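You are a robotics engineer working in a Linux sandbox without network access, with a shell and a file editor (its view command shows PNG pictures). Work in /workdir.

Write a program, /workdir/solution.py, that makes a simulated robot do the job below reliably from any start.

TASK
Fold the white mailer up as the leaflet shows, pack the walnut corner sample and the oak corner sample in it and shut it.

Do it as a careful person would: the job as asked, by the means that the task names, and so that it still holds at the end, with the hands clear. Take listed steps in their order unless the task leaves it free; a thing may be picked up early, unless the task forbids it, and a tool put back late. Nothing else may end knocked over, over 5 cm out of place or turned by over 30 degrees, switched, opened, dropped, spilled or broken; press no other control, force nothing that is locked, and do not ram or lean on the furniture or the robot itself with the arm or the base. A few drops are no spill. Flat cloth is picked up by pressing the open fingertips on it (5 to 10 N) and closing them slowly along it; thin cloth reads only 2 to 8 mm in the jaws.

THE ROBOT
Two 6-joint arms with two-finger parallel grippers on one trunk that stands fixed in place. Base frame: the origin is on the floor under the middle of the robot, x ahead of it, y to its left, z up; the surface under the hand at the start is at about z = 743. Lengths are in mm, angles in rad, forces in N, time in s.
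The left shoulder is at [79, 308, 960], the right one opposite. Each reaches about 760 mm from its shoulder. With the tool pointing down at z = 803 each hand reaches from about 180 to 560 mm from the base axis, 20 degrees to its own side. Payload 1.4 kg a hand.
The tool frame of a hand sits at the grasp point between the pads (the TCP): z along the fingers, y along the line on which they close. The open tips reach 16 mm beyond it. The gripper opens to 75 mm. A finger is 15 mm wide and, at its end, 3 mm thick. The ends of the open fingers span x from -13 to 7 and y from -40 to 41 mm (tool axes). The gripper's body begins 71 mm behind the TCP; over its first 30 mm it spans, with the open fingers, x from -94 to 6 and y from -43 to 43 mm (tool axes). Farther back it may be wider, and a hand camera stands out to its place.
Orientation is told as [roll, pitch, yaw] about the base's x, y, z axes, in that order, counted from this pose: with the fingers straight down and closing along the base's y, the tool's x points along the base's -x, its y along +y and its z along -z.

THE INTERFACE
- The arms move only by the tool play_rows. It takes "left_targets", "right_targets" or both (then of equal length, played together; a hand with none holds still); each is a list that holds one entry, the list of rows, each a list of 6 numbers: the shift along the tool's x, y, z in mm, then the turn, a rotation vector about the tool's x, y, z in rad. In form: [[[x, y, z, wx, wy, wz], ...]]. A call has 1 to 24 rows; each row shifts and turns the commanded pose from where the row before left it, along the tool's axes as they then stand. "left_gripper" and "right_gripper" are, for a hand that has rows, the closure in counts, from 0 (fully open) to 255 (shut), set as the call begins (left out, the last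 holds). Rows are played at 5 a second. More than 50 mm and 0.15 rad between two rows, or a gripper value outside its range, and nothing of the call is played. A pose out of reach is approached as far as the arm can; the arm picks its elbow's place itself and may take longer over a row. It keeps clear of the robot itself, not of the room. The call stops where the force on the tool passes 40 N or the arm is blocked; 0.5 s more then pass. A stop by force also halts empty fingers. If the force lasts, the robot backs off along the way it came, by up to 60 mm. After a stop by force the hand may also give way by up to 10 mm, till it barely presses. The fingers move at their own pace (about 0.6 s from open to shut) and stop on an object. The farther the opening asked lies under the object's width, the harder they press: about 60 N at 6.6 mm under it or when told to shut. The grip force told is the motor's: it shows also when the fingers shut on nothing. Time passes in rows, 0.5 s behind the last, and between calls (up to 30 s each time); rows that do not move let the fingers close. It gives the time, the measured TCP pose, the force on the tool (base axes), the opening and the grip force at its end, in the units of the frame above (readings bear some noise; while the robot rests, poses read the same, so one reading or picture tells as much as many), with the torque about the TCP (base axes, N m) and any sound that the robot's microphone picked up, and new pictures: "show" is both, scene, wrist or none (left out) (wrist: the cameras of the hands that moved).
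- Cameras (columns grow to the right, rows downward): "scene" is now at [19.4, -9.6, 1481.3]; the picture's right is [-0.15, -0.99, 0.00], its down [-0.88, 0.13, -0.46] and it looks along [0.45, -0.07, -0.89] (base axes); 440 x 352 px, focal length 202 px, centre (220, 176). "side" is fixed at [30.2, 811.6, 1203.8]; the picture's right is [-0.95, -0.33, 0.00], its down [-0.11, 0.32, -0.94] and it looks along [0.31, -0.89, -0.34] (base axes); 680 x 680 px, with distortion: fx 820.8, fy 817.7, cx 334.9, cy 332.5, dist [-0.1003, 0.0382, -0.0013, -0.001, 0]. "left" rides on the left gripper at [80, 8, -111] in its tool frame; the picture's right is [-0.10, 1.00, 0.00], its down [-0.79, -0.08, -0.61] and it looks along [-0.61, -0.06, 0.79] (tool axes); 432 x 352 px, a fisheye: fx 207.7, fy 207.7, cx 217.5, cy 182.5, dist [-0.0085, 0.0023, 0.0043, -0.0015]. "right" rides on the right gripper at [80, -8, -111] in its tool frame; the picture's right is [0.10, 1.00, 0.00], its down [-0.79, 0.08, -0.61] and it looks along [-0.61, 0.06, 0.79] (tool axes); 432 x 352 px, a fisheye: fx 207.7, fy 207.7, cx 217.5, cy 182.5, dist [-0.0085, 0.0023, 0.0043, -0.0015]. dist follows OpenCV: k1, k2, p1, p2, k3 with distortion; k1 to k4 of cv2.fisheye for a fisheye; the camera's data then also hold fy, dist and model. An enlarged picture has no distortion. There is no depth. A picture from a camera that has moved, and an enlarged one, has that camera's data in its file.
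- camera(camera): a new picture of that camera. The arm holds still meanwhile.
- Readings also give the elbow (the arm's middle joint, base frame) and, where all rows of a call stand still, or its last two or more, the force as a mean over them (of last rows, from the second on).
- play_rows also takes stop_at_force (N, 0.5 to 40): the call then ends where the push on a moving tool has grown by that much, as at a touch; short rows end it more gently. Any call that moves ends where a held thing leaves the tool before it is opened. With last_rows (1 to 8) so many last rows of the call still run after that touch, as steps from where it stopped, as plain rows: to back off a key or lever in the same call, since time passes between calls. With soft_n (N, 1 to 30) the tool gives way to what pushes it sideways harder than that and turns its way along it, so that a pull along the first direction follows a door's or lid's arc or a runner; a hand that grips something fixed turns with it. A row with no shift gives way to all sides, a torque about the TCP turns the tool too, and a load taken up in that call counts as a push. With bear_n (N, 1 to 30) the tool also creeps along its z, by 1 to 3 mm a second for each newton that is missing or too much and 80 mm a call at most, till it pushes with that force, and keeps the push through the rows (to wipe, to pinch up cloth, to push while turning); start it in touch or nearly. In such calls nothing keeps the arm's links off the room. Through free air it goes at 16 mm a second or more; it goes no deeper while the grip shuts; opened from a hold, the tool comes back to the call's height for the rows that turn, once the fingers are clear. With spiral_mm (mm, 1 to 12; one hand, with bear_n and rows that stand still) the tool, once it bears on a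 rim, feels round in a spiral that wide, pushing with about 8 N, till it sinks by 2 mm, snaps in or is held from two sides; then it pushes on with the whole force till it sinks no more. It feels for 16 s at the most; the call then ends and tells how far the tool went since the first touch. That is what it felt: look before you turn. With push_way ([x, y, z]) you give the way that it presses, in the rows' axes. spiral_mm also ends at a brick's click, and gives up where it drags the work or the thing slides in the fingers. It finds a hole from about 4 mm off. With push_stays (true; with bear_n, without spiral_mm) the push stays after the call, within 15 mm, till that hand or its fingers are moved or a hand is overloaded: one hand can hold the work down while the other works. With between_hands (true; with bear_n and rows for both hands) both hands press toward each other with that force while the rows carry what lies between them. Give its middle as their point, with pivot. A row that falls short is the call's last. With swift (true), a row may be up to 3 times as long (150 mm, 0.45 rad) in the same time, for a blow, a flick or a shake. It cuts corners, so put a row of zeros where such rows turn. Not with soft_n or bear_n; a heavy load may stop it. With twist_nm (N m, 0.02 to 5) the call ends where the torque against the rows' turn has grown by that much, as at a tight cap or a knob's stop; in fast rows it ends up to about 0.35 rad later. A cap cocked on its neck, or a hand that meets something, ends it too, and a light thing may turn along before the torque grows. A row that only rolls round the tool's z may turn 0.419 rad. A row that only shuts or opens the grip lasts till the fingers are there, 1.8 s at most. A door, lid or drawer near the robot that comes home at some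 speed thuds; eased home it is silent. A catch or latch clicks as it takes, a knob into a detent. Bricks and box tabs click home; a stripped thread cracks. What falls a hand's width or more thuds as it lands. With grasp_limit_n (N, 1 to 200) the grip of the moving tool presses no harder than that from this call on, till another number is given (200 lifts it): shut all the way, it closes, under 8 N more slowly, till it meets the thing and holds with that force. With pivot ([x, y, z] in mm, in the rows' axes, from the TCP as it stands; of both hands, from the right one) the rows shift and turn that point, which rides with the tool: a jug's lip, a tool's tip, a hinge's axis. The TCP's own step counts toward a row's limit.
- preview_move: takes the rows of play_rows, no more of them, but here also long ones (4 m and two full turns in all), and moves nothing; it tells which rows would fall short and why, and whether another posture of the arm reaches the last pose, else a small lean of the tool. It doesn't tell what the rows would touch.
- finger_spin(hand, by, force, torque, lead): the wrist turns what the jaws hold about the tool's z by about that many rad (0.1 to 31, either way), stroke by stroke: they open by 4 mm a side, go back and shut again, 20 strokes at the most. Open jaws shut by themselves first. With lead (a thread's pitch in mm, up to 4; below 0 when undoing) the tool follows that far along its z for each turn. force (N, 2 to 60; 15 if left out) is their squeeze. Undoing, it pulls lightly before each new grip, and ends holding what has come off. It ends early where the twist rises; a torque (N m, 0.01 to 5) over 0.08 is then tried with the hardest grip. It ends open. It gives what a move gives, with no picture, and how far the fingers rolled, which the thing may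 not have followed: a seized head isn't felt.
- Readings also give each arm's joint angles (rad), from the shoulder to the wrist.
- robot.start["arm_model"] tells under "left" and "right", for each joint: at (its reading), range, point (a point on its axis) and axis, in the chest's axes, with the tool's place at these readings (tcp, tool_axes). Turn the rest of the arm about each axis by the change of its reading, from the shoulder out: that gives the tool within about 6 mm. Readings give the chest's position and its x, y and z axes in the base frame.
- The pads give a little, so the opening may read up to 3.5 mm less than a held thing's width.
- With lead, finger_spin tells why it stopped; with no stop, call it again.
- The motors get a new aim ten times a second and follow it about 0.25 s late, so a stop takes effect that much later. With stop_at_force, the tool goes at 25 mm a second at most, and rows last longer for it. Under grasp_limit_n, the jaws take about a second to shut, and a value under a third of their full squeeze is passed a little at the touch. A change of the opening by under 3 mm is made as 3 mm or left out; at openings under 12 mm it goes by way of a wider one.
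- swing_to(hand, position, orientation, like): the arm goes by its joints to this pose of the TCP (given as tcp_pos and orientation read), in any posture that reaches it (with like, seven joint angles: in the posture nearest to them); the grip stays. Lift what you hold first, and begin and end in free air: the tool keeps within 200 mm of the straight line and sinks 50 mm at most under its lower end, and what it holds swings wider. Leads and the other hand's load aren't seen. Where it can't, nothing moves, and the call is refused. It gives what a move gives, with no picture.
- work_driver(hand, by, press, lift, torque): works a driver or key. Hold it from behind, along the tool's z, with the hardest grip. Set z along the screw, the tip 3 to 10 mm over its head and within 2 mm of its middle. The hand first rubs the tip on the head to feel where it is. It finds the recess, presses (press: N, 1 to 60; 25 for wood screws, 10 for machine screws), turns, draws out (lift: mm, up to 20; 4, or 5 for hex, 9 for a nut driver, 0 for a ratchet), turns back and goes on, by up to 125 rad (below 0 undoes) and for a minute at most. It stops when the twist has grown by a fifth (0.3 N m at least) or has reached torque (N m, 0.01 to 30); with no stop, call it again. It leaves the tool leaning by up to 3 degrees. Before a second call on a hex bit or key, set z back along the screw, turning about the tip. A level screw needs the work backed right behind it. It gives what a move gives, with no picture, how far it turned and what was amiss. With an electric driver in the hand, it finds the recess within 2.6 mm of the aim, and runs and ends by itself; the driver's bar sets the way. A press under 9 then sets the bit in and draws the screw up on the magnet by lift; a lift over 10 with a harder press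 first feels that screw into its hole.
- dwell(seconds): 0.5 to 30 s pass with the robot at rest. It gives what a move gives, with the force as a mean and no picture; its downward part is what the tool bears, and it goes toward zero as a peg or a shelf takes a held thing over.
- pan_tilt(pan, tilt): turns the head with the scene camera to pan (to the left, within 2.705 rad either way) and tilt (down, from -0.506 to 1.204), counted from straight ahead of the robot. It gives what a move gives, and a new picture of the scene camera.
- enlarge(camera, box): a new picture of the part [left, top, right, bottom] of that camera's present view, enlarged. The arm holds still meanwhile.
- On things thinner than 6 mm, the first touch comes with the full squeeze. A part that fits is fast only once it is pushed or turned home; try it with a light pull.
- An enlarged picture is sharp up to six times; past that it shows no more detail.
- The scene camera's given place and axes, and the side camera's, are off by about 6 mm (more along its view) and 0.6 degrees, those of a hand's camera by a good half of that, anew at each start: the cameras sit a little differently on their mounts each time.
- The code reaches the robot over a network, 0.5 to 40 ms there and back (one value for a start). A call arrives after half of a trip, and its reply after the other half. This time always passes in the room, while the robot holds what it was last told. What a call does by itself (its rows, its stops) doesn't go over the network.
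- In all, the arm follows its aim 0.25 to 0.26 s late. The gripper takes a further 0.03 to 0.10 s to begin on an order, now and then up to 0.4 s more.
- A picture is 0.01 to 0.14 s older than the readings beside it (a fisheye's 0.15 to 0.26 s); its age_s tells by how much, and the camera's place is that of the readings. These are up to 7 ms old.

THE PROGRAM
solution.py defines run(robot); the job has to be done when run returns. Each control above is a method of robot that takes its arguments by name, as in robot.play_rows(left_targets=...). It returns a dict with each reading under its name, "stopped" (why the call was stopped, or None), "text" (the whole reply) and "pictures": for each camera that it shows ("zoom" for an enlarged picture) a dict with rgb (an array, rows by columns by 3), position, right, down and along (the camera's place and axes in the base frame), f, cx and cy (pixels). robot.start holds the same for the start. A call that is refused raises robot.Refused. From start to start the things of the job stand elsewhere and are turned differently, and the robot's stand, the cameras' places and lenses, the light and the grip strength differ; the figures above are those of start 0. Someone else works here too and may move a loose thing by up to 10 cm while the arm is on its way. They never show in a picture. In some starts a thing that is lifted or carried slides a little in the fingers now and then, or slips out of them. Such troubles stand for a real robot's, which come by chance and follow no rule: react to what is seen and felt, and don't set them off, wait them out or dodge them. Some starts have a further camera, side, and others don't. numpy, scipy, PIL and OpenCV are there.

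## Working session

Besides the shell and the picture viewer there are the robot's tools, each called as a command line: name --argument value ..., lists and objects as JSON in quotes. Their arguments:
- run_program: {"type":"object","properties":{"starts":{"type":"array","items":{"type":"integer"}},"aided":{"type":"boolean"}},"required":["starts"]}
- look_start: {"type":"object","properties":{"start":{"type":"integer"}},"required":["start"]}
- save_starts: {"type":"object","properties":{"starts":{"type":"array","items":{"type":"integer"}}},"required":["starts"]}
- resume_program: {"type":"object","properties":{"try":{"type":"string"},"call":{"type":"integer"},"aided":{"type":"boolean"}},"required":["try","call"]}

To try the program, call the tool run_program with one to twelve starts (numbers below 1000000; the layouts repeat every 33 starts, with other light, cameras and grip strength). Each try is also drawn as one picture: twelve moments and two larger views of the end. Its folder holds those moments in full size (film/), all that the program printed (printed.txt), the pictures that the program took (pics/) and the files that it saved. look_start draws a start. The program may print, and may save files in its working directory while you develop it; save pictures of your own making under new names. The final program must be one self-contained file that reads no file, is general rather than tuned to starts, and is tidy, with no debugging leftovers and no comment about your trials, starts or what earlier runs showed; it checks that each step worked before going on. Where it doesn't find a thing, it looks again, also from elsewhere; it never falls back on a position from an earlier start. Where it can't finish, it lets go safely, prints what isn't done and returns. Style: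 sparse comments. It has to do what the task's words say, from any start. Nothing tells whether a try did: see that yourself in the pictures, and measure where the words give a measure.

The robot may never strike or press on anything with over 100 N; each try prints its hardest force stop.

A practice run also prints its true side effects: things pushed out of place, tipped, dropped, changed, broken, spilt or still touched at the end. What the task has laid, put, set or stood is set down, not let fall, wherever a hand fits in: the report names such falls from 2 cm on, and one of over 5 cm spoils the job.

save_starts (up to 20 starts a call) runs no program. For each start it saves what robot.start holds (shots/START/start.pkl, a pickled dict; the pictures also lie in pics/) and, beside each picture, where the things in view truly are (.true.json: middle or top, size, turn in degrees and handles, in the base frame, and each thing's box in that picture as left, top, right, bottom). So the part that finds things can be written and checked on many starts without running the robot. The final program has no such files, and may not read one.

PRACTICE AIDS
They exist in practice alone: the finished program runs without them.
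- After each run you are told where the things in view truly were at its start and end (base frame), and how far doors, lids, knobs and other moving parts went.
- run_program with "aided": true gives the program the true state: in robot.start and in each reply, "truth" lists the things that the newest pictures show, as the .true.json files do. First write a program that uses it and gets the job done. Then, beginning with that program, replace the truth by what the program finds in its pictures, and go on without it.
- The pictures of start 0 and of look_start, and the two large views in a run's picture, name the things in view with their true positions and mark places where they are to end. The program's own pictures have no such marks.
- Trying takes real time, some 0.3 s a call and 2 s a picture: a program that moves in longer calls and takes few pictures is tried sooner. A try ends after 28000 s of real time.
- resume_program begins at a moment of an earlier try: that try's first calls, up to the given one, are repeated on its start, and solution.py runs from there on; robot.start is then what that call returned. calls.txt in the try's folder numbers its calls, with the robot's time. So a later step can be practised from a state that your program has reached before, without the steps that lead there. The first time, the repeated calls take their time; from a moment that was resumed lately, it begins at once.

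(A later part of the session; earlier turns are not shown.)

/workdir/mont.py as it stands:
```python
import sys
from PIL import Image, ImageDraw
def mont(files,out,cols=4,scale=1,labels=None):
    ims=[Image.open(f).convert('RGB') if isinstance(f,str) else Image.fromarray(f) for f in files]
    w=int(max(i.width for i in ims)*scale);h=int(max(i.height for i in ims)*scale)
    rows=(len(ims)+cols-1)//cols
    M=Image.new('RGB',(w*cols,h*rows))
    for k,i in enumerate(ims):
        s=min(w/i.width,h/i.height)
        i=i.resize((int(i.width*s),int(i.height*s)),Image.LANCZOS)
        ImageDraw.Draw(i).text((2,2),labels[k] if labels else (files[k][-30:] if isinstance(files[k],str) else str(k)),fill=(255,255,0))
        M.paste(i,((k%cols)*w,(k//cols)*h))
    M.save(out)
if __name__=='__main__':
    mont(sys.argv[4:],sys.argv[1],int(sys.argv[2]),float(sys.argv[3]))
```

View /workdir/m.png

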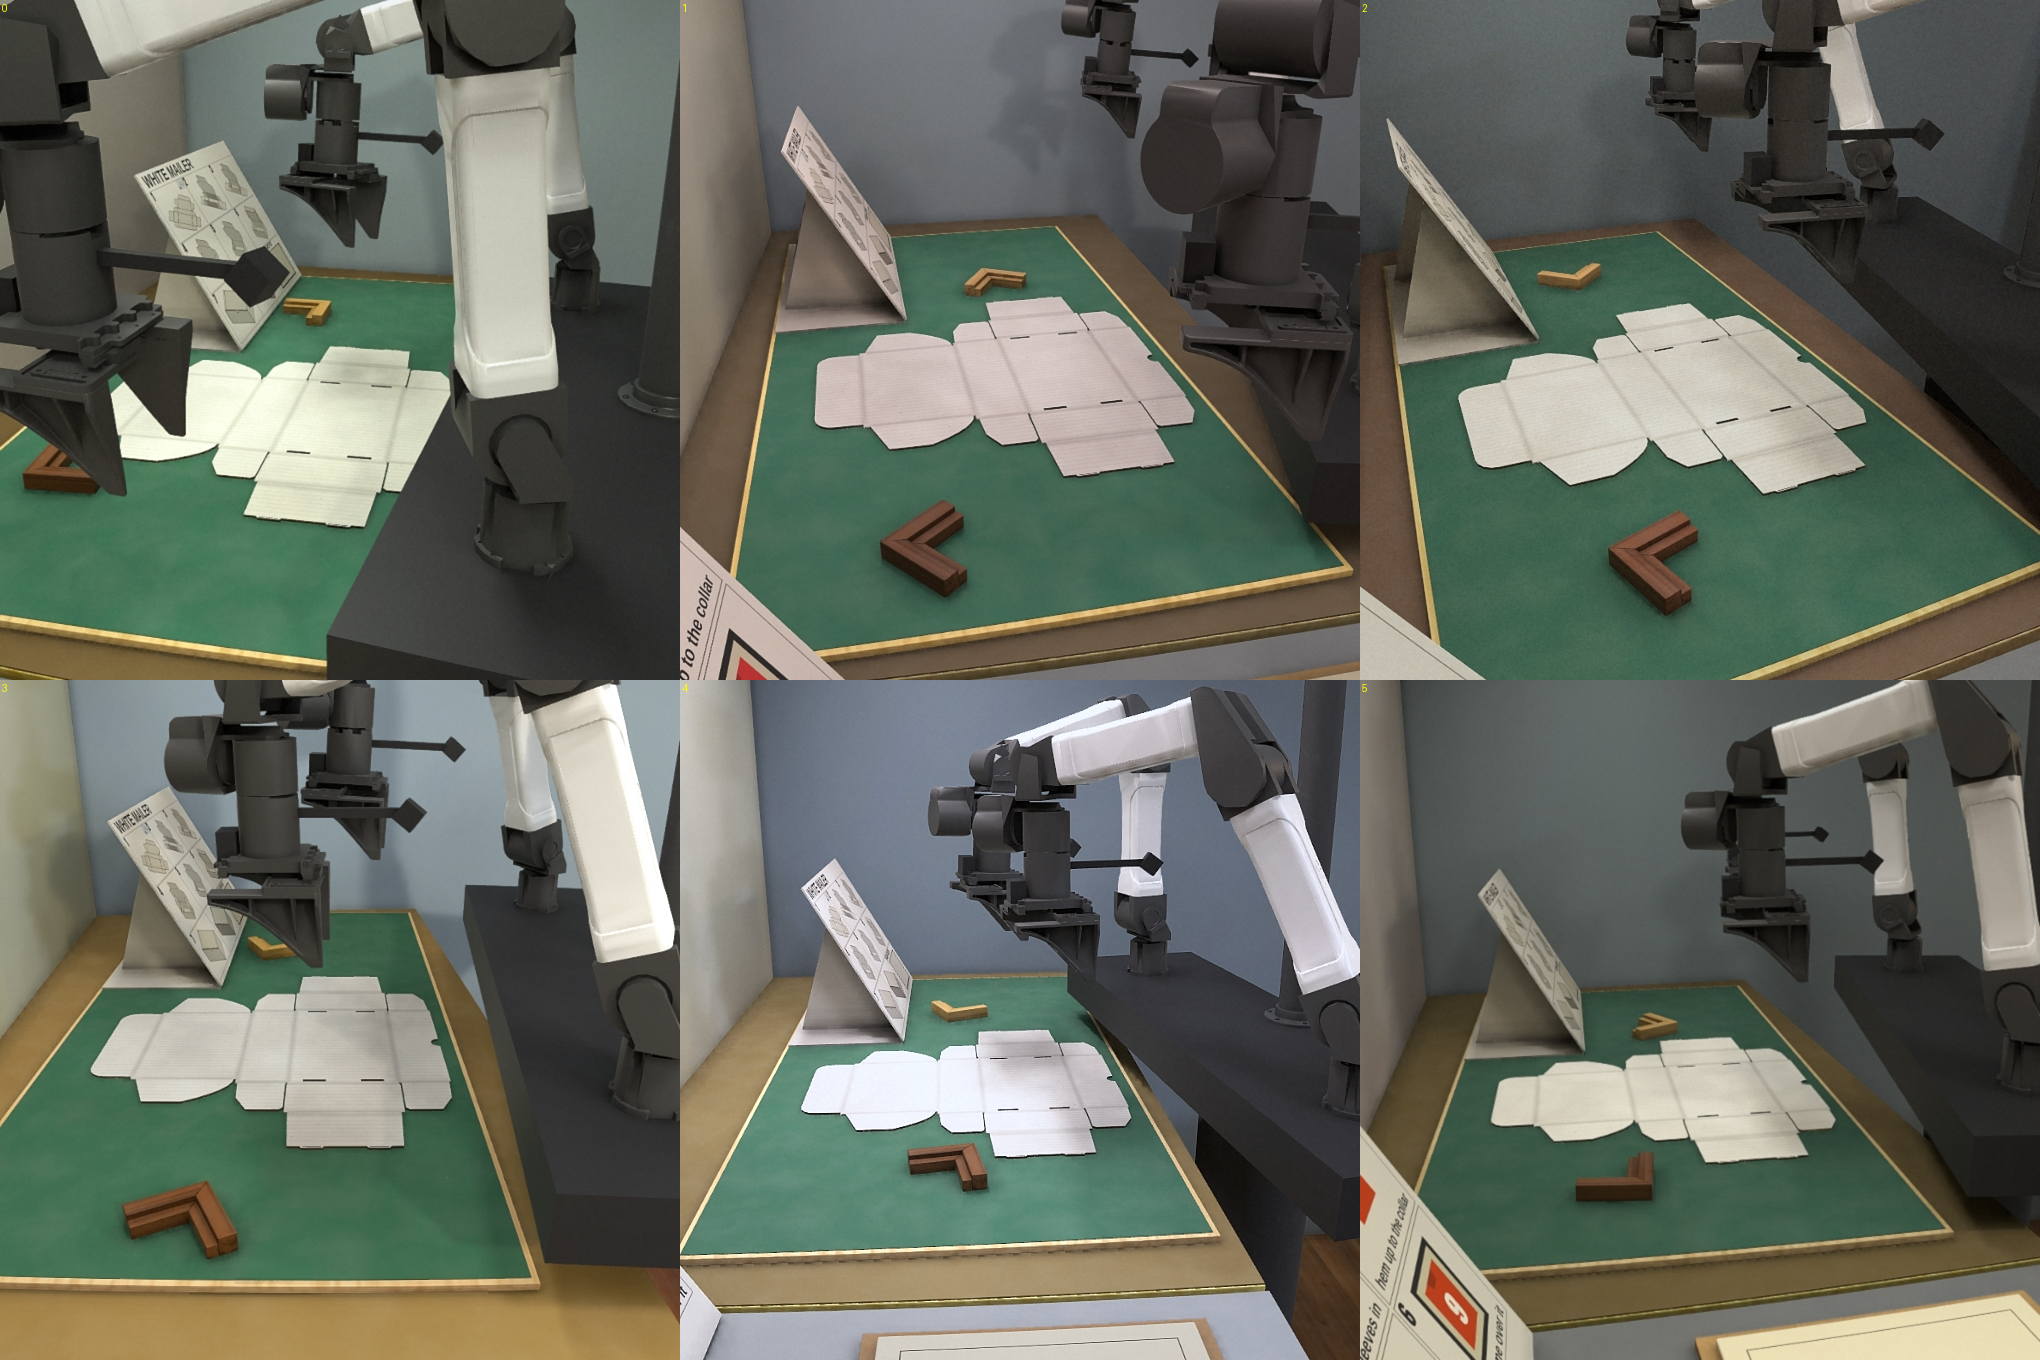

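```bash
cd /workdir; mkdir -p src; cat > solution.py <<'E'
import numpy as np, pickle, os
from scipy.spatial.transform import Rotation as Rot
np.set_printoptions(suppress=True,precision=2,linewidth=160)
R0=np.diag([-1.,1,-1])
def ori(o): return Rot.from_euler('xyz',o).as_matrix()@R0
def run(robot):
    print(os.getcwd(), [k for k in dir(robot) if not k.startswith('_')])
    s=robot.start
    cmd={h:[np.array(s[h+'_tcp_pos']),ori(s[h+'_orientation'])] for h in ('left','right')}
    log=[]
    def go(h,p,o,g=None,**kw):
        p0,Ra=cmd[h]; Rb=ori(o); p=np.array(p,float)
        w=Rot.from_matrix(Ra.T@Rb).as_rotvec()
        n=int(max(1,np.ceil(np.linalg.norm(p-p0)/30),np.ceil(np.linalg.norm(w)/.13)))
        rows=[];R=Ra
        for i in range(n):
            rows.append(list(R.T@(p-p0)/n)+list(w/n)); R=R@Rot.from_rotvec(w/n).as_matrix()
        a={h+'_targets':[rows]}
        if g is not None: a[h+'_gripper']=g
        r=robot.play_rows(**a,**kw); cmd[h]=[p,Rb]
        print(r['time'],h,p,np.array(r[h+'_tcp_pos'])-p,np.array(r[h+'_orientation'])-o,r[h+'_force'],r[h+'_opening'],r['stopped'])
        log.append(r)
        return r
    def zoom(cam,p,half):
        c=s['pictures'][cam]; d=np.array(p)-c['position']; z=d@c['along']
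        u=c['cx']+c['f']*(d@c['right'])/z; v=c['cy']+c['f']*(d@c['down'])/z
        r=robot.enlarge(camera=cam,box=[int(u-half),int(v-half),int(u+half),int(v+half)]); log.append(r)
    go('right',[350,-300,950],[0,0,0])
    go('left',[400,200,900],[0,0,0])
    go('left',[400,200,900],[0,0,0])
    r=go('left',[400,200,900],[0,0,0],show='wrist')
    print(r['text'])
    c=s['pictures']['side']['position']; a=np.arctan2(200-c[1],400-c[0])
    print(c,a)
    go('left',[400,200,850],[0,0,a+np.pi/2],255,show='wrist')
    zoom('side',[420,200,920],150); zoom('side',[400,200,865],57)
    go('left',[400,200,850],[0,0,a],255)
    zoom('side',[400,200,920],150); zoom('side',[400,200,865],57)
    go('left',[400,200,850],[0,0,a],0)
    zoom('side',[400,200,920],150); zoom('side',[400,200,865],70)
    go('left',[400,200,850],[0,0,0],255)
    for d in [5,10,15,20,15,10,5,0]: go('left',[400+d,200,850],[0,0,0])
    for d in [5,10,15,20,15,10,5,0]: go('left',[400,200+d,850],[0,0,0])
    go('left',[400,100,800],[0,0,0])
    for z in [790,785,780,777,774,771,768,765,760,755,760,765,770,775,780,790]: go('left',[400,100,z],[0,0,0])
    print(robot.preview_move(left_targets=[[[0,0,-100,0,0,0],[-400,0,0,0,0,0]]])['text'])
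    pickle.dump((s,log),open('log.pkl','wb'))
E
```

```text
(no output)
```

run_program --starts '[1]'

```text
start 1: the program ran to its end; ended at 40 s after 48 calls; force stops 0; side effects: none; picture: runs/004_start1/film.png
truly, at the start (base frame, mm): white mailer middle [389.0, 83.0, 760.0], turned -73.0 degrees; walnut corner sample middle [482.0, 456.0, 768.0], turned 146.0 degrees; white mailer inside top [393.0, 84.0, 761.0], turned -73.0 degrees; oak corner sample middle [506.0, -196.0, 768.0], turned 76.0 degrees; shirt mount middle [212.0, 703.0, 757.0], turned -76.0 degrees; white mailer left inner wall middle [329.0, 283.0, 760.0], turned to -0.0 degrees (shut 90.0, open 0.0); white mailer left wall top middle [339.0, 250.0, 760.0], turned to -0.0 degrees (shut 90.0, open 0.0); white mailer left outer wall middle [349.0, 217.0, 760.0], turned to 0.0 degrees (shut 90.0, open 0.0); white mailer left front ear middle [258.0, 184.0, 760.0], turned to -0.0 degrees (shut 90.0, open 0.0); white mailer left back ear middle [443.0, 239.0, 760.0], turned to 0.0 degrees (shut 90.0, open 0.0); white mailer right inner wall middle [449.0, -118.0, 760.0], turned to -0.0 degrees (shut 90.0, open 0.0); white mailer right front ear middle [335.0, -74.0, 760.0], turned to -0.0 degrees (shut 90.0, open 0.0); white mailer right wall top middle [439.0, -85.0, 760.0], turned to -0.0 degrees (shut 90.0, open 0.0)
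truly, at the end (base frame, mm): white mailer middle [389.0, 83.0, 760.0], turned -73.0 degrees; walnut corner sample middle [482.0, 456.0, 768.0], turned 146.0 degrees; white mailer inside top [393.0, 84.0, 761.0], turned -73.0 degrees; oak corner sample middle [506.0, -196.0, 768.0], turned 76.0 degrees; white mailer back wall middle [483.0, 111.0, 760.0], turned to -0.0 degrees (shut 90.0, open 0.0); white mailer front wall middle [295.0, 55.0, 760.0], turned to 0.0 degrees (shut 90.0, open 0.0); white mailer left outer wall middle [349.0, 217.0, 760.0], turned to 0.0 degrees (shut 90.0, open 0.0); white mailer right outer wall middle [429.0, -52.0, 760.0], turned to -0.0 degrees (shut 90.0, open 0.0); packing work board middle [528.0, 20.0, 754.0], turned -73.0 degrees; white mailer left back ear middle [443.0, 239.0, 760.0], turned to 0.0 degrees (shut 90.0, open 0.0); white mailer left front ear middle [258.0, 184.0, 760.0], turned to -0.0 degrees (shut 90.0, open 0.0); white mailer left wall top middle [339.0, 250.0, 760.0], turned to -0.0 degrees (shut 90.0, open 0.0); white mailer right back ear middle [520.0, -19.0, 760.0], turned to 0.0 degrees (shut 90.0, open 0.0); white mailer right front ear middle [335.0, -74.0, 760.0], turned to -0.0 degrees (shut 90.0, open 0.0); white mailer lid middle [575.0, 138.0, 760.0], turned to -0.0 degrees (shut 90.0, open 0.0); white mailer right wall top middle [439.0, -85.0, 760.0], turned to -0.0 degrees (shut 90.0, open 0.0)
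truly, parts that move: white mailer left inner wall turns from 90 (shut) to 0 (open) degrees: -0 at the start, -0 to -0 on the way, -0 at the end; white mailer left wall top turns from 90 (shut) to 0 (open) degrees: -0 at the start, -0 to -0 on the way, -0 at the end; white mailer left outer wall turns from 90 (shut) to 0 (open) degrees: 0 at the start, 0 to 0 on the way, 0 at the end; white mailer left front ear turns from 90 (shut) to 0 (open) degrees: -0 at the start, -0 to -0 on the way, -0 at the end; white mailer left back ear turns from 90 (shut) to 0 (open) degrees: 0 at the start, 0 to 0 on the way, 0 at the end; white mailer right inner wall turns from 90 (shut) to 0 (open) degrees: -0 at the start, -0 to -0 on the way, -0 at the end; white mailer right front ear turns from 90 (shut) to 0 (open) degrees: -0 at the start, -0 to -0 on the way, -0 at the end; white mailer right wall top turns from 90 (shut) to 0 (open) degrees: -0 at the start, -0 to -0 on the way, -0 at the end
ft [400. 200. 850.] [-2.6  1.  -6.8] [ 0.    0.04 -0.01] [9.1, -2.7, -1.1] 0.0 None
22.3 left [400. 205. 850.] [-2.9 -2.1 -5.8] [ 0.    0.04 -0.01] [8.0, -2.5, -0.7] 0.0 None
23.0 left [400. 210. 850.] [-3.1 -3.3 -6.9] [0.   0.04 0.  ] [7.8, -2.0, -0.5] 0.0 None
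23.7 left [400. 215. 850.] [-3.2 -3.7 -6.2] [0.   0.04 0.  ] [9.4, -2.2, -0.8] 0.0 None
24.5 left [400. 220. 850.] [-2.5 -4.2 -6.1] [0.   0.03 0.  ] [8.8, -3.1, -0.2] 0.0 None
25.3 left [400. 215. 850.] [-3.2 -0.8 -6.7] [ 0.    0.04 -0.  ] [5.9, -0.3, -0.9] 0.0 None
26.0 left [400. 210. 850.] [-3.8  2.2 -6.7] [ 0.    0.04 -0.01] [3.8, 1.0, -1.0] 0.0 None
26.7 left [400. 205. 850.] [-5.3  1.5 -6.7] [ 0.    0.04 -0.01] [1.0, 0.8, -2.0] 0.0 None
27.4 left [400. 200. 850.] [-6.2  2.8 -6.8] [ 0.    0.04 -0.01] [0.2, 0.6, -2.3] 0.0 None
28.8 left [400. 100. 800.] [-8.   2.9  5.7] [-0.    0.02 -0.02] [-8.5, 4.2, 1.0] 0.0 None
29.5 left [400. 100. 790.] [-5.   0.3  9.3] [-0.01  0.01 -0.01] [-4.2, 2.3, 1.9] 0.0 None
30.2 left [400. 100. 785.] [-3.  -0.6  9.3] [-0.01  0.01 -0.01] [-4.1, 1.8, 1.4] 0.0 None
30.9 left [400. 100. 780.] [-1.4 -1.1 10.4] [-0.01  0.   -0.01] [-3.7, 1.7, 2.5] 0.0 None
31.7 left [400. 100. 777.] [ 0.2 -1.8 11.2] [-0.01 -0.   -0.01] [-2.2, 0.8, 2.6] 0.0 None
32.4 left [400. 100. 774.] [ 1.4 -2.5 12.2] [-0.02 -0.01 -0.01] [-1.2, 1.0, 2.2] 0.0 None
33.1 left [400. 100. 771.] [ 1.7 -2.5 11.5] [-0.01 -0.01 -0.01] [-1.1, 0.6, 2.4] 0.0 None
33.9 left [400. 100. 768.] [ 2.3 -3.4 12.1] [-0.02 -0.01 -0.01] [-0.1, 1.4, 1.7] 0.0 None
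34.6 left [400. 100. 765.] [ 2.7 -3.6 13.3] [-0.02 -0.01 -0.01] [0.1, -0.1, 3.5] 0.0 None
35.3 left [400. 100. 760.] [ 2.7 -3.8 18.1] [-0.02 -0.01 -0.01] [-0.5, 0.2, 5.8] 0.0 None
36.0 left [400. 100. 755.] [ 2.6 -3.9 22.9] [-0.02 -0.01 -0.01] [-1.3, 0.6, 7.3] 0.0 None
36.8 left [400. 100. 760.] [ 3.  -3.2 18. ] [-0.02 -0.01 -0.01] [-1.0, 1.3, 6.2] 0.0 None
37.5 left [400. 100. 765.] [ 3.  -3.3 13.1] [-0.02 -0.01 -0.01] [-2.9, 0.9, 5.3] 0.0 None
38.2 left [400. 100. 770.] [ 2.9 -3.6  8.3] [-0.02 -0.01 -0.01] [-0.5, 0.8, 5.8] 0.0 None
39.0 left [400. 100. 775.] [ 2.7 -3.6  3.4] [-0.02 -0.01 -0.01] [0.2, 0.3, 2.9] 0.0 None
39.7 left [400. 100. 780.] [ 2.5 -3.4 -1.4] [-0.02 -0.01 -0.01] [0.9, -1.2, 1.5] 0.0 None
40.4 left [400. 100. 790.] [ -2.1  -0.8 -10.2] [-0.01  0.01 -0.01] [-0.4, -0.1, -2.5] 0.0 None
left hand would fall short: row 2 (row 2: joint 4 at its end (1 is at the shoulder); short by 321.0 mm and 0.0 rad; no clear posture reaches the last pose from here)
```

```bash
cd /workdir; ls runs/004_start1 runs/004_start1/pics; head -45 runs/004_start1/printed.txt; python3 mont.py m.png 3 0.9 runs/004_start1/pics/*zoom.png
```

```text
runs/004_start1:
calls.txt
film
film.png
log.pkl
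pics
printed.txt
solution.py

runs/004_start1/pics:
000_left.json
000_left.png
000_right.json
000_right.png
000_scene.json
000_scene.png
000_side.json
000_side.png
005_left.json
005_left.png
006_left.json
006_left.png
007_zoom.json
007_zoom.png
008_zoom.json
008_zoom.png
011_zoom.json
011_zoom.png
012_zoom.json
012_zoom.png
014_zoom.json
014_zoom.png
015_zoom.json
015_zoom.png
/workdir/runs/004_start1 ['Refused', 'start']
1.6 right [ 350. -300.  950.] [-6.7 -4.   4.5] [-0.01  0.01  0.02] [-3.1, 0.6, -0.3] 74.9 None
4.7 left [400. 200. 900.] [-5.1  2.8  3. ] [-0.01  0.   -0.01] [-6.9, 1.8, -1.8] 74.9 None
5.4 left [400. 200. 900.] [-5.1  2.2  3. ] [-0.01  0.   -0.01] [-7.3, 2.6, -1.7] 74.9 None
6.1 left [400. 200. 900.] [-5.1  2.2  3. ] [-0.01  0.   -0.01] [-8.7, 2.0, -1.7] 74.9 None
time: 6.1
left_tcp_pos: [394.9, 202.2, 903.0]
left_orientation: [-0.008, 0.002, -0.005]
left_force: [-8.7, 2.0, -1.7]
left_mean force: [-7.96, 2.31, -1.83]
left_torque: [-0.04, 0.01, -0.06]
left_opening: 74.9
left_grasp_force: 0.1
left_joint angles: [0.25, 0.49, 0.0, 1.52, 1.133, 1.562, 0.244]
left_elbow: [200.0, 264.0, 1193.0]
right_tcp_pos: [344.6, -303.0, 954.2]
right_orientation: [-0.005, 0.01, 0.003]
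right_force: [-3.7, -1.0, 0.1]
right_mean force: [-3.75, -1.03, 0.02]
right_torque: [-0.07, 0.11, 0.05]
right_opening: 74.9
right_grasp_force: 0.3
right_joint angles: [-0.005, 0.229, 0.0, 1.674, 1.248, 1.576, -0.01]
right_elbow: [139.9, -299.9, 1217.0]
left joints allow a turn about the tool's z of: [2.443, -1.745]
chest position: [0.1, 0.1, 960.0]
chest axes: [[1.0, 0.0, 0.0], [0.0, 1.0, 0.0], [0.0, 0.0, 1.0]]
head pan, tilt: [0.106, 1.075]
[ 369.1  995.3 1228.4] -1.5319625968379849
7.6 left [400. 200. 850.] [-0.5 -0.3  7.5] [-0.01 -0.01 -0.01] [0.8, 0.0, 2.1] 0.0 None
10.8 left [400. 200. 850.] [-3.9  0.8 -6.1] [-0.04  0.01  0.04] [7.6, -3.1, -0.1] 0.0 None
12.4 left [400. 200. 850.] [-3.3  1.2 -6.6] [-0.04  0.01  0.03] [1.0, -0.7, 0.0] 74.9 None
15.4 left [400. 200. 850.] [-1.1 -1.9  2.6] [-0.01 -0.01 -0.04] [-5.7, 0.3, -1.3] 0.0 None
16.3 left [405. 200. 850.] [-1.8 -3.5  3.9] [-0.01 -0.02 -0.02] [-8.1, 1.6, -0.9] 0.0 None
17.2 left [410. 200. 850.] [-2.9 -3.6  2.7] [-0.01 -0.01 -0.02] [-8.4, 1.7, 0.1] 0.0 None
17.9 left [415. 200. 850.] [-1.4 -3.6  3.5] [-0.01 -0.02 -0.01] [-9.4, 0.9, -0.1] 0.0 None
18.6 left [420. 200. 850.] [-1.3 -2.7  4. ] [-0.01 -0.02 -0.01] [-8.1, 1.3, -0.8] 0.0 None
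19.4 left [415. 200. 850.] [ 3.3 -2.8  4. ] [-0.01 -0.01 -0.01] [-0.1, -0.4, 1.5] 0.0 None
20.1 left [410. 200. 850.] [ 4.  -2.3  1.5] [-0.01 -0.   -0.01] [3.7, -1.1, 0.5] 0.0 None
20.8 left [405. 200. 850.] [-1.  -0.4 -4.2] [-0.    0.03 -0.01] [6.5, -1.8, -0.8] 0.0 None
21.5 left [400. 200. 850.] [-2.6  1.  -6.8] [ 0.    0.04 -0.01] [9.1, -2.7, -1.1] 0.0 None
22.3 left [400. 205. 850.] [-2.9 -2.1 -5.8] [ 0.    0.04 -0.01] [8.0, -2.5, -0.7] 0.0 None
23.0 left [400. 210. 850.] [-3.1 -3.3 -6.9] [0.   0.04 0.  ] [7.8, -2.0, -0.5] 0.0 None
23.7 left [400. 215. 850.] [-3.2 -3.7 -6.2] [0.   0.04 0.  ] [9.4, -2.2, -0.8] 0.0 None
24.5 left [400. 220. 850.] [-2.5 -4.2 -6.1] [0.   0.03 0.  ] [8.8, -3.1, -0.2] 0.0 None
```

View /workdir/m.png

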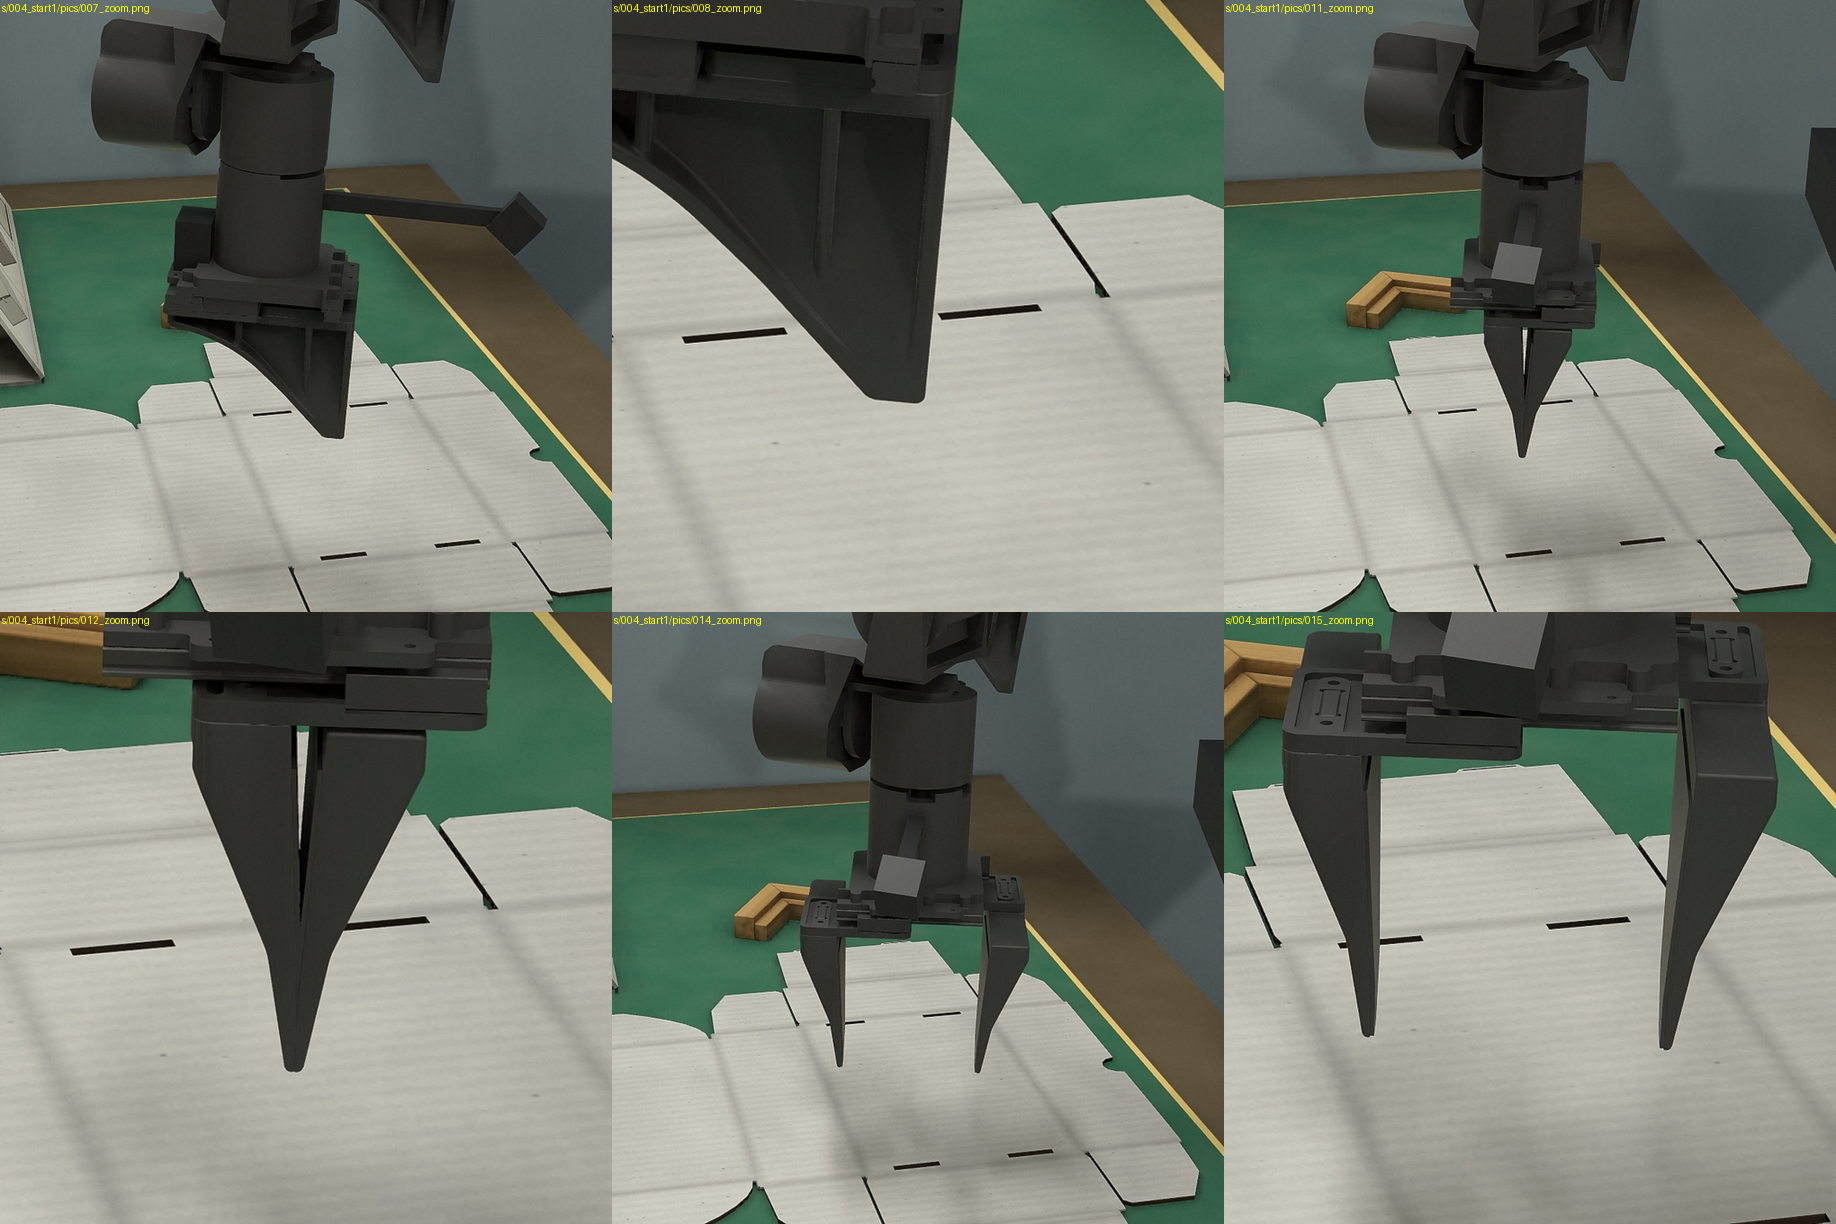

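```bash
cd /workdir
cat > t3.py <<'E'
import pickle, numpy as np
np.set_printoptions(suppress=True,precision=4,linewidth=160)
for i in [0,1,2,5]:
  s=pickle.load(open(f'shots/{i}/start.pkl','rb'))
  for h in ['left','right']:
    m=s['arm_model'][h]; P=np.array(m['point']);A=np.array(m['axis']);q=np.array(m['at']);R=np.array(m['tool_axes']).T;t=np.array(m['tcp'])
    az=q[0]*A[0,2]; e=np.array([np.cos(az),np.sin(az),0]); n=np.array([-e[1],e[0],0]); B=np.array([e,n,[0,0,1]])
    L=(P-P[0])@B.T
    # wrist point
    M=np.c_[A[5],-A[6]]; k=np.linalg.lstsq(M,P[6]-P[5],rcond=None)[0]; W=P[5]+k[0]*A[5]; Wl=B@(W-P[0])
    ang=lambda v:np.arctan2(v[0],v[2])
    u=L[3]-L[1];f=L[4]-L[3];w=Wl-L[4]; a6=B@A[5]
    z=B@R[:,2]
    print(h,L[1],'u',np.hypot(u[0],u[2]).round(2),(ang(u)-q[1]).round(4),'f',np.hypot(f[0],f[2]).round(2),(ang(f)-q[1]-q[3]).round(4),'w',np.hypot(w[0],w[2]).round(2),(ang(w)-q[1]-q[3]-q[4]).round(4),Wl[1].round(2),'a6',(ang(a6)-q[1]-q[3]-q[4]).round(4),'W',R.T@(W-t), np.arcsin(z[1]).round(4),(q[5]-np.pi/2).round(4))
E
python3 t3.py
```

```text
left [19.9625 -0.0146 40.9   ] u 264.01 0.0002 f 252.27 -0.2403 w 74.01 -6.2822 0.04 a6 -1.5708 W [ -43.9626   -0.0062 -166.334 ] 0.016 0.0159
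right [20.0282  0.0436 40.9   ] u 264.02 -0.0002 f 252.21 -0.2398 w 73.94 -6.2845 -0.02 a6 -4.7124 W [ -44.0827   -0.0298 -166.3782] 0.0115 -0.0115
left [20.0112 -0.0533 40.9   ] u 264.05 -0.0001 f 252.29 -0.24 w 73.98 0.0003 0.07 a6 -1.5707 W [ -44.0085    0.0516 -166.3469] 0.0119 0.0119
right [20.018   0.0226 40.9   ] u 264.01 0.0 f 252.19 -0.2401 w 73.92 -6.2833 -0.02 a6 -4.7124 W [ -43.9714   -0.0241 -166.3485] -0.0163 0.0162
left [19.9864 -0.0597 40.9   ] u 264.01 0.0002 f 252.18 -0.2401 w 74.04 -6.284 -0.03 a6 -1.5707 W [ -44.0638    0.0223 -166.3007] 0.012 0.012
right [19.965   0.0042 40.9   ] u 263.99 0.0002 f 252.18 -0.2402 w 74.02 -0.0011 -0.03 a6 -4.7125 W [ -44.035    -0.0585 -166.2854] -0.0099 0.0099
left [20.0192 -0.0204 40.9   ] u 263.97 -0.0002 f 252.29 -0.2401 w 73.93 -0.0001 0.02 a6 -1.5707 W [ -44.0487   -0.0172 -166.2982] -0.012 -0.012
right [20.0204  0.0667 40.9   ] u 263.95 -0.0 f 252.2 -0.2403 w 73.97 -0.0003 -0.02 a6 -4.7123 W [ -43.9774   -0.0017 -166.318 ] -0.0103 0.0103
```

```bash
cd /workdir; cat > t4.py <<'E'
import json, numpy as np, cv2
from PIL import Image
P='runs/003_start1/pics/'
a=np.radians(17-0.3); R=np.array([[np.cos(a),-np.sin(a),0],[np.sin(a),np.cos(a),0],[0,0,1]]); c0=np.array([389,83,761.])
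S=4
X,Y=np.meshgrid(np.arange(-150,340,1/S),np.arange(-260,260,1/S),indexing='ij')
def rect(k,c0,R):
    c=json.load(open(P+f'{k:03d}_zoom.json')); im=np.array(Image.open(P+f'{k:03d}_zoom.png').convert('RGB'))
    W=np.stack([X,Y,0*X],-1)@R.T+c0-c['position']; z=W@c['along']
    u=c['cx']+c['f']*(W@c['right'])/z-.5; v=c['cy']+c['f']*(W@c['down'])/z-.5
    return cv2.remap(im,u.astype('f4'),v.astype('f4'),cv2.INTER_CUBIC),(u>2)&(v>2)&(u<im.shape[1]-3)&(v<im.shape[0]-3)
o,_=rect(6,c0,R)
for k in (7,8,9):
    i,m=rect(k,c0,R); o[m]=i[m]
m=(o[...,0]>110).astype('u1')
cs,h=cv2.findContours(m,cv2.RETR_CCOMP,cv2.CHAIN_APPROX_NONE)
k=max(range(len(cs)),key=lambda i:cv2.contourArea(cs[i]))
tomm=lambda c:c[:,0,::-1]/S+[-150,-260]
holes=[tomm(cs[i]) for i in range(len(cs)) if h[0,i,3]==k and cv2.contourArea(cs[i])>1200]
cen=np.array([(x.min(0)+x.max(0))/2 for x in holes]); print(cen,[np.ptp(x,axis=0) for x in holes])
cen=cen[np.abs(cen[:,0])<50]
m0=cen.mean(0); d=cen[cen[:,1]>0].mean(0)-cen[cen[:,1]<0].mean(0); t=np.arctan2(-d[0],d[1]); print(m0,t,np.linalg.norm(d))
Q=np.array([[np.cos(t),-np.sin(t)],[np.sin(t),np.cos(t)]])
print(((tomm(cv2.approxPolyDP(cs[k],2.5,True))-m0)@Q).round(1).tolist())
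E
python3 t4.py
```

```text
[[  31.25    88.875]
 [  30.    -118.   ]
 [ -39.625   89.875]
 [ -41.125 -117.25 ]] [array([28.  ,  5.25]), array([28.,  5.]), array([28.25,  5.25]), array([28.25,  5.  ])]
[ -4.875 -14.125] -0.006642414384101257 207.00456667667987
[[-113.8, -169.6], [-112.2, -170.4], [-75.0, -170.4], [-71.0, -166.6], [-70.9, -107.3], [-69.2, -106.8], [-67.6, -110.3], [-69.1, -115.3], [-69.5, -174.8], [-64.7, -175.8], [-61.8, -243.5], [-49.0, -244.0], [-47.5, -246.2], [-42.7, -246.2], [-45.2, -246.2], [-45.2, -245.2], [-29.2, -245.1], [-23.7, -246.0], [-22.3, -244.0], [22.2, -244.2], [23.5, -245.7], [48.3, -245.6], [49.0, -244.3], [62.0, -244.2], [64.5, -176.2], [69.0, -174.9], [69.1, -116.2], [67.6, -112.4], [67.8, -108.2], [70.6, -107.9], [70.7, -166.4], [74.8, -170.9], [114.0, -170.9], [127.1, -145.3], [129.1, -108.8], [131.6, -107.0], [132.0, -100.0], [134.0, -100.5], [135.3, -108.2], [139.9, -117.4], [148.0, -127.1], [164.8, -140.5], [188.2, -154.1], [190.7, -154.9], [236.7, -154.8], [248.9, -121.0], [254.1, -103.7], [255.8, -100.9], [261.3, -100.9], [262.5, -99.6], [262.8, -95.4], [298.3, -95.6], [305.8, -94.1], [312.0, -90.1], [317.9, -81.8], [319.6, -72.0], [318.7, 70.2], [316.9, 78.5], [312.1, 85.4], [304.8, 90.4], [292.5, 92.3], [262.0, 92.1], [261.7, 96.1], [260.2, 97.9], [254.7, 97.8], [240.5, 137.0], [239.2, 142.7], [237.7, 144.7], [236.6, 150.0], [235.6, 151.2], [232.9, 151.9], [188.4, 152.1], [174.7, 145.3], [173.9, 144.0], [158.0, 134.2], [147.8, 125.6], [139.6, 116.1], [134.7, 106.3], [133.5, 98.8], [131.7, 98.5], [131.0, 99.2], [131.2, 105.2], [128.2, 108.0], [126.2, 144.0], [115.0, 165.6], [112.0, 169.4], [74.8, 169.4], [70.8, 165.6], [70.4, 107.3], [68.2, 106.8], [67.1, 110.6], [68.9, 115.6], [68.7, 172.3], [68.2, 174.1], [64.0, 174.8], [63.8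, 196.3], [61.3, 241.5], [48.8, 242.0], [46.2, 245.2], [24.7, 245.3], [21.8, 242.0], [-21.5, 242.5], [-24.8, 245.7], [-46.3, 245.8], [-48.7, 242.8], [-60.7, 243.0], [-62.2, 230.2], [-64.3, 176.5], [-65.0, 174.9], [-68.5, 175.2], [-69.3, 174.4], [-68.5, 172.7], [-68.9, 117.2], [-67.4, 111.4], [-68.4, 109.9], [-68.1, 108.2], [-70.8, 108.2], [-70.5, 166.4], [-74.3, 170.1], [-112.0, 170.9], [-114.2, 168.1], [-126.6, 144.3], [-129.1, 108.5], [-131.1, 107.8], [-131.2, 12.5], [-125.9, 10.8], [-121.7, 6.6], [-120.1, 0.3], [-121.8, -4.9], [-125.6, -8.7], [-131.1, -10.0], [-131.5, -12.2], [-131.9, -106.5], [-129.4, -107.2], [-126.9, -144.7]]
```

```bash
cd /workdir; cat > src/a_kin.py <<'E'
import cv2
import numpy as np
from scipy.optimize import least_squares
from scipy.spatial.transform import Rotation

SIDE = {'left': 1, 'right': -1}
OTHER = {'left': 'right', 'right': 'left'}
EX, EY, EZ = np.eye(3)
DOWN = np.diag([-1., 1., -1.])
rad, deg = np.radians, np.degrees


class Trouble(Exception):
    pass


def vec(*a):
    return np.array(a, float)


def unit(v):
    return np.asarray(v, float) / np.linalg.norm(v)


def wrap(a):
    return (a + 180) % 360 - 180


def turn(v):
    return cv2.Rodrigues(np.asarray(v, float))[0]


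def turn_vector(R):
    return Rotation.from_matrix(R).as_rotvec()


def frame(R=None, p=(0, 0, 0)):
    T = np.eye(4)
    if R is not None:
        T[:3, :3] = R
    T[:3, 3] = p
    return T


def inverse(T):
    return frame(T[:3, :3].T, -T[:3, :3].T @ T[:3, 3])


def apply(T, p):
    return np.asarray(p, float) @ T[:3, :3].T + T[:3, 3]


def about(point, axis, degrees):
    R = turn(np.asarray(axis, float) * rad(degrees))
    return frame(R, point - R @ point)


def shifted(T, d):
    return frame(T[:3, :3], T[:3, 3] + d)


# Joints: azimuth, shoulder, elbow, wrist pitch, wrist yaw, roll.
LINKS = (264.0, 252.24, 74.0)
WRIST = vec(-44, 0, -166.3)
LOW = vec(-2.58, -1.535, 0.035, -1.535, -1.535, -2.059)
HIGH = vec(2.58, 2.059, 3.054, 1.535, 1.535, 2.059)


def joints_from_reading(hand, q):
    s = SIDE[hand]
    return vec(-s * q[0], q[1], q[3], q[4], s * (q[5] - np.pi / 2), -s * q[6])


def chain(hand, j):
    """Tool frame, a point on each joint's axis, and the axes."""
    out = vec(np.cos(j[0]), np.sin(j[0]), 0)
    across = vec(-out[1], out[0], 0)
    points = [vec(60, 300 * SIDE[hand], 960)]
    points.append(points[0] + 20 * out)
    pitch = j[1] + j[2] + j[3]
    for length, a in zip(LINKS, (j[1], j[1] + j[2] - 0.2401, pitch)):
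        points.append(points[-1] + length * (np.sin(a) * out + np.cos(a) * EZ))
    points.append(points[-1])
    R5 = turn(j[0] * EZ) @ turn(pitch * EY)
    R = R5 @ turn(-j[4] * EX) @ turn(j[5] * EZ)
    axes = np.array([EZ, across, across, across, -R5[:, 0], R[:, 2]])
    return frame(R, points[-1] - R @ WRIST), np.array(points), axes


def forward(hand, j):
    return chain(hand, j)[0]


def solve_joints(hand, T):
    """Joints for a tool frame and their margin (rad) to the limits; below 0 it is out of reach."""
    w = apply(T, WRIST) - vec(60, 300 * SIDE[hand], 960)
    azimuth = np.arctan2(w[1], w[0])
    R = turn(-azimuth * EZ) @ T[:3, :3]
    yaw = np.arcsin(np.clip(R[1, 2], -1, 1))
    pitch = np.arctan2(R[0, 2], R[2, 2]) % (2 * np.pi)
    roll = np.arctan2(R[1, 0], R[1, 1])
    r = np.hypot(w[0], w[1]) - 20 - LINKS[2] * np.sin(pitch)
    z = w[2] - LINKS[2] * np.cos(pitch)
    c = (r * r + z * z - LINKS[0] ** 2 - LINKS[1] ** 2) / (2 * LINKS[0] * LINKS[1])
    bend = np.arccos(np.clip(c, -1, 1))
    shoulder = np.arctan2(r, z) - np.arctan2(LINKS[1] * np.sin(bend), LINKS[0] + LINKS[1] * np.cos(bend))
    j = vec(azimuth, shoulder, bend + 0.2401, pitch - shoulder - bend - 0.2401, yaw, roll)
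    return j, min((j - LOW).min(), (HIGH - j).min(), 0.97 - c)


def tool_axes(heading, lean=0., toward=0.):
    """Fingers down, body toward `heading`; then the wrist is leant by `lean` toward `toward` (degrees)."""
    axis = vec(-np.sin(rad(toward)), np.cos(rad(toward)), 0)
    return turn(axis * rad(lean)) @ turn(EZ * rad(heading)) @ DOWN


def blend(A, B, t, point):
    R = A[:3, :3] @ turn(t * turn_vector(A[:3, :3].T @ B[:3, :3]))
    return frame(R, (1 - t) * apply(A, point) + t * apply(B, point) - R @ point)


E
cat > exp1.py <<'E'
import pickle
def run(robot):
    s=robot.start
    rd=lambda r,h: frame(Rotation.from_euler('xyz',r[h+'_orientation']).as_matrix()@DOWN,r[h+'_tcp_pos'])
    cmd={h:rd(s,h) for h in SIDE}
    log=[]
    def go(h,T,step=30,g=None,**kw):
        A=cmd[h]
        n=int(max(1,np.ceil(np.linalg.norm(T[:3,3]-A[:3,3])/step),np.ceil(np.linalg.norm(turn_vector(A[:3,:3].T@T[:3,:3]))/.13)))
        P=[blend(A,T,i/n,vec(0,0,0)) for i in range(n+1)]
        rows=[list((inverse(a)@b)[:3,3])+list(turn_vector((inverse(a)@b)[:3,:3])) for a,b in zip(P,P[1:])]
        for k in range(0,n,24):
            a={h+'_targets':[rows[k:k+24]]}
            if g is not None: a[h+'_gripper']=g
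            r=robot.play_rows(**a,**kw)
        cmd[h]=T
        log.append((h,P,r)); return r
    m=[t for t in s['truth'] if t['name']=='white mailer'][0]
    c=np.array(m['centre'])
    rng=np.random.default_rng(1)
    for h in SIDE: go(h,frame(tool_axes(0),(300,450*SIDE[h],980)))
    for h in SIDE:
        for i in range(26):
            while True:
                T=frame(tool_axes(-40*SIDE[h]+rng.uniform(-110,110),rng.uniform(0,45),rng.uniform(0,360)),c+rng.uniform([-90,-150,70],[150,150,140]))
                if solve_joints(h,T)[1]>.08 and all(solve_joints(h,blend(cmd[h],T,t,vec(0,0,0)))[1]>.03 for t in np.linspace(0,1,12)) and min(apply(T,vec(90,0,-115))[0],apply(T,WRIST)[0]-30)>215: break
            go(h,T,g=255 if i%2 else 0)
            r=go(h,T,show='wrist')
            cam=s['pictures']['scene']; d=T[:3,3]-cam['position']; z=d@cam['along']
            u=cam['cx']+cam['f']*(d@cam['right'])/z; v=cam['cy']+cam['f']*(d@cam['down'])/z
            if i<4: log.append((h,None,robot.enlarge(camera='scene',box=[int(u)-50,int(v)-40,int(u)+50,int(v)+40])))
        go(h,frame(tool_axes(-40*SIDE[h]),(350,200*SIDE[h],940)))
        go(h,frame(tool_axes(0),(300,450*SIDE[h],980)))
    log.append((h,None,robot.camera(camera='scene')))
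    pickle.dump((s,log),open('log.pkl','wb'))
E
cat src/a_kin.py exp1.py > solution.py
```

```text
(no output)
```

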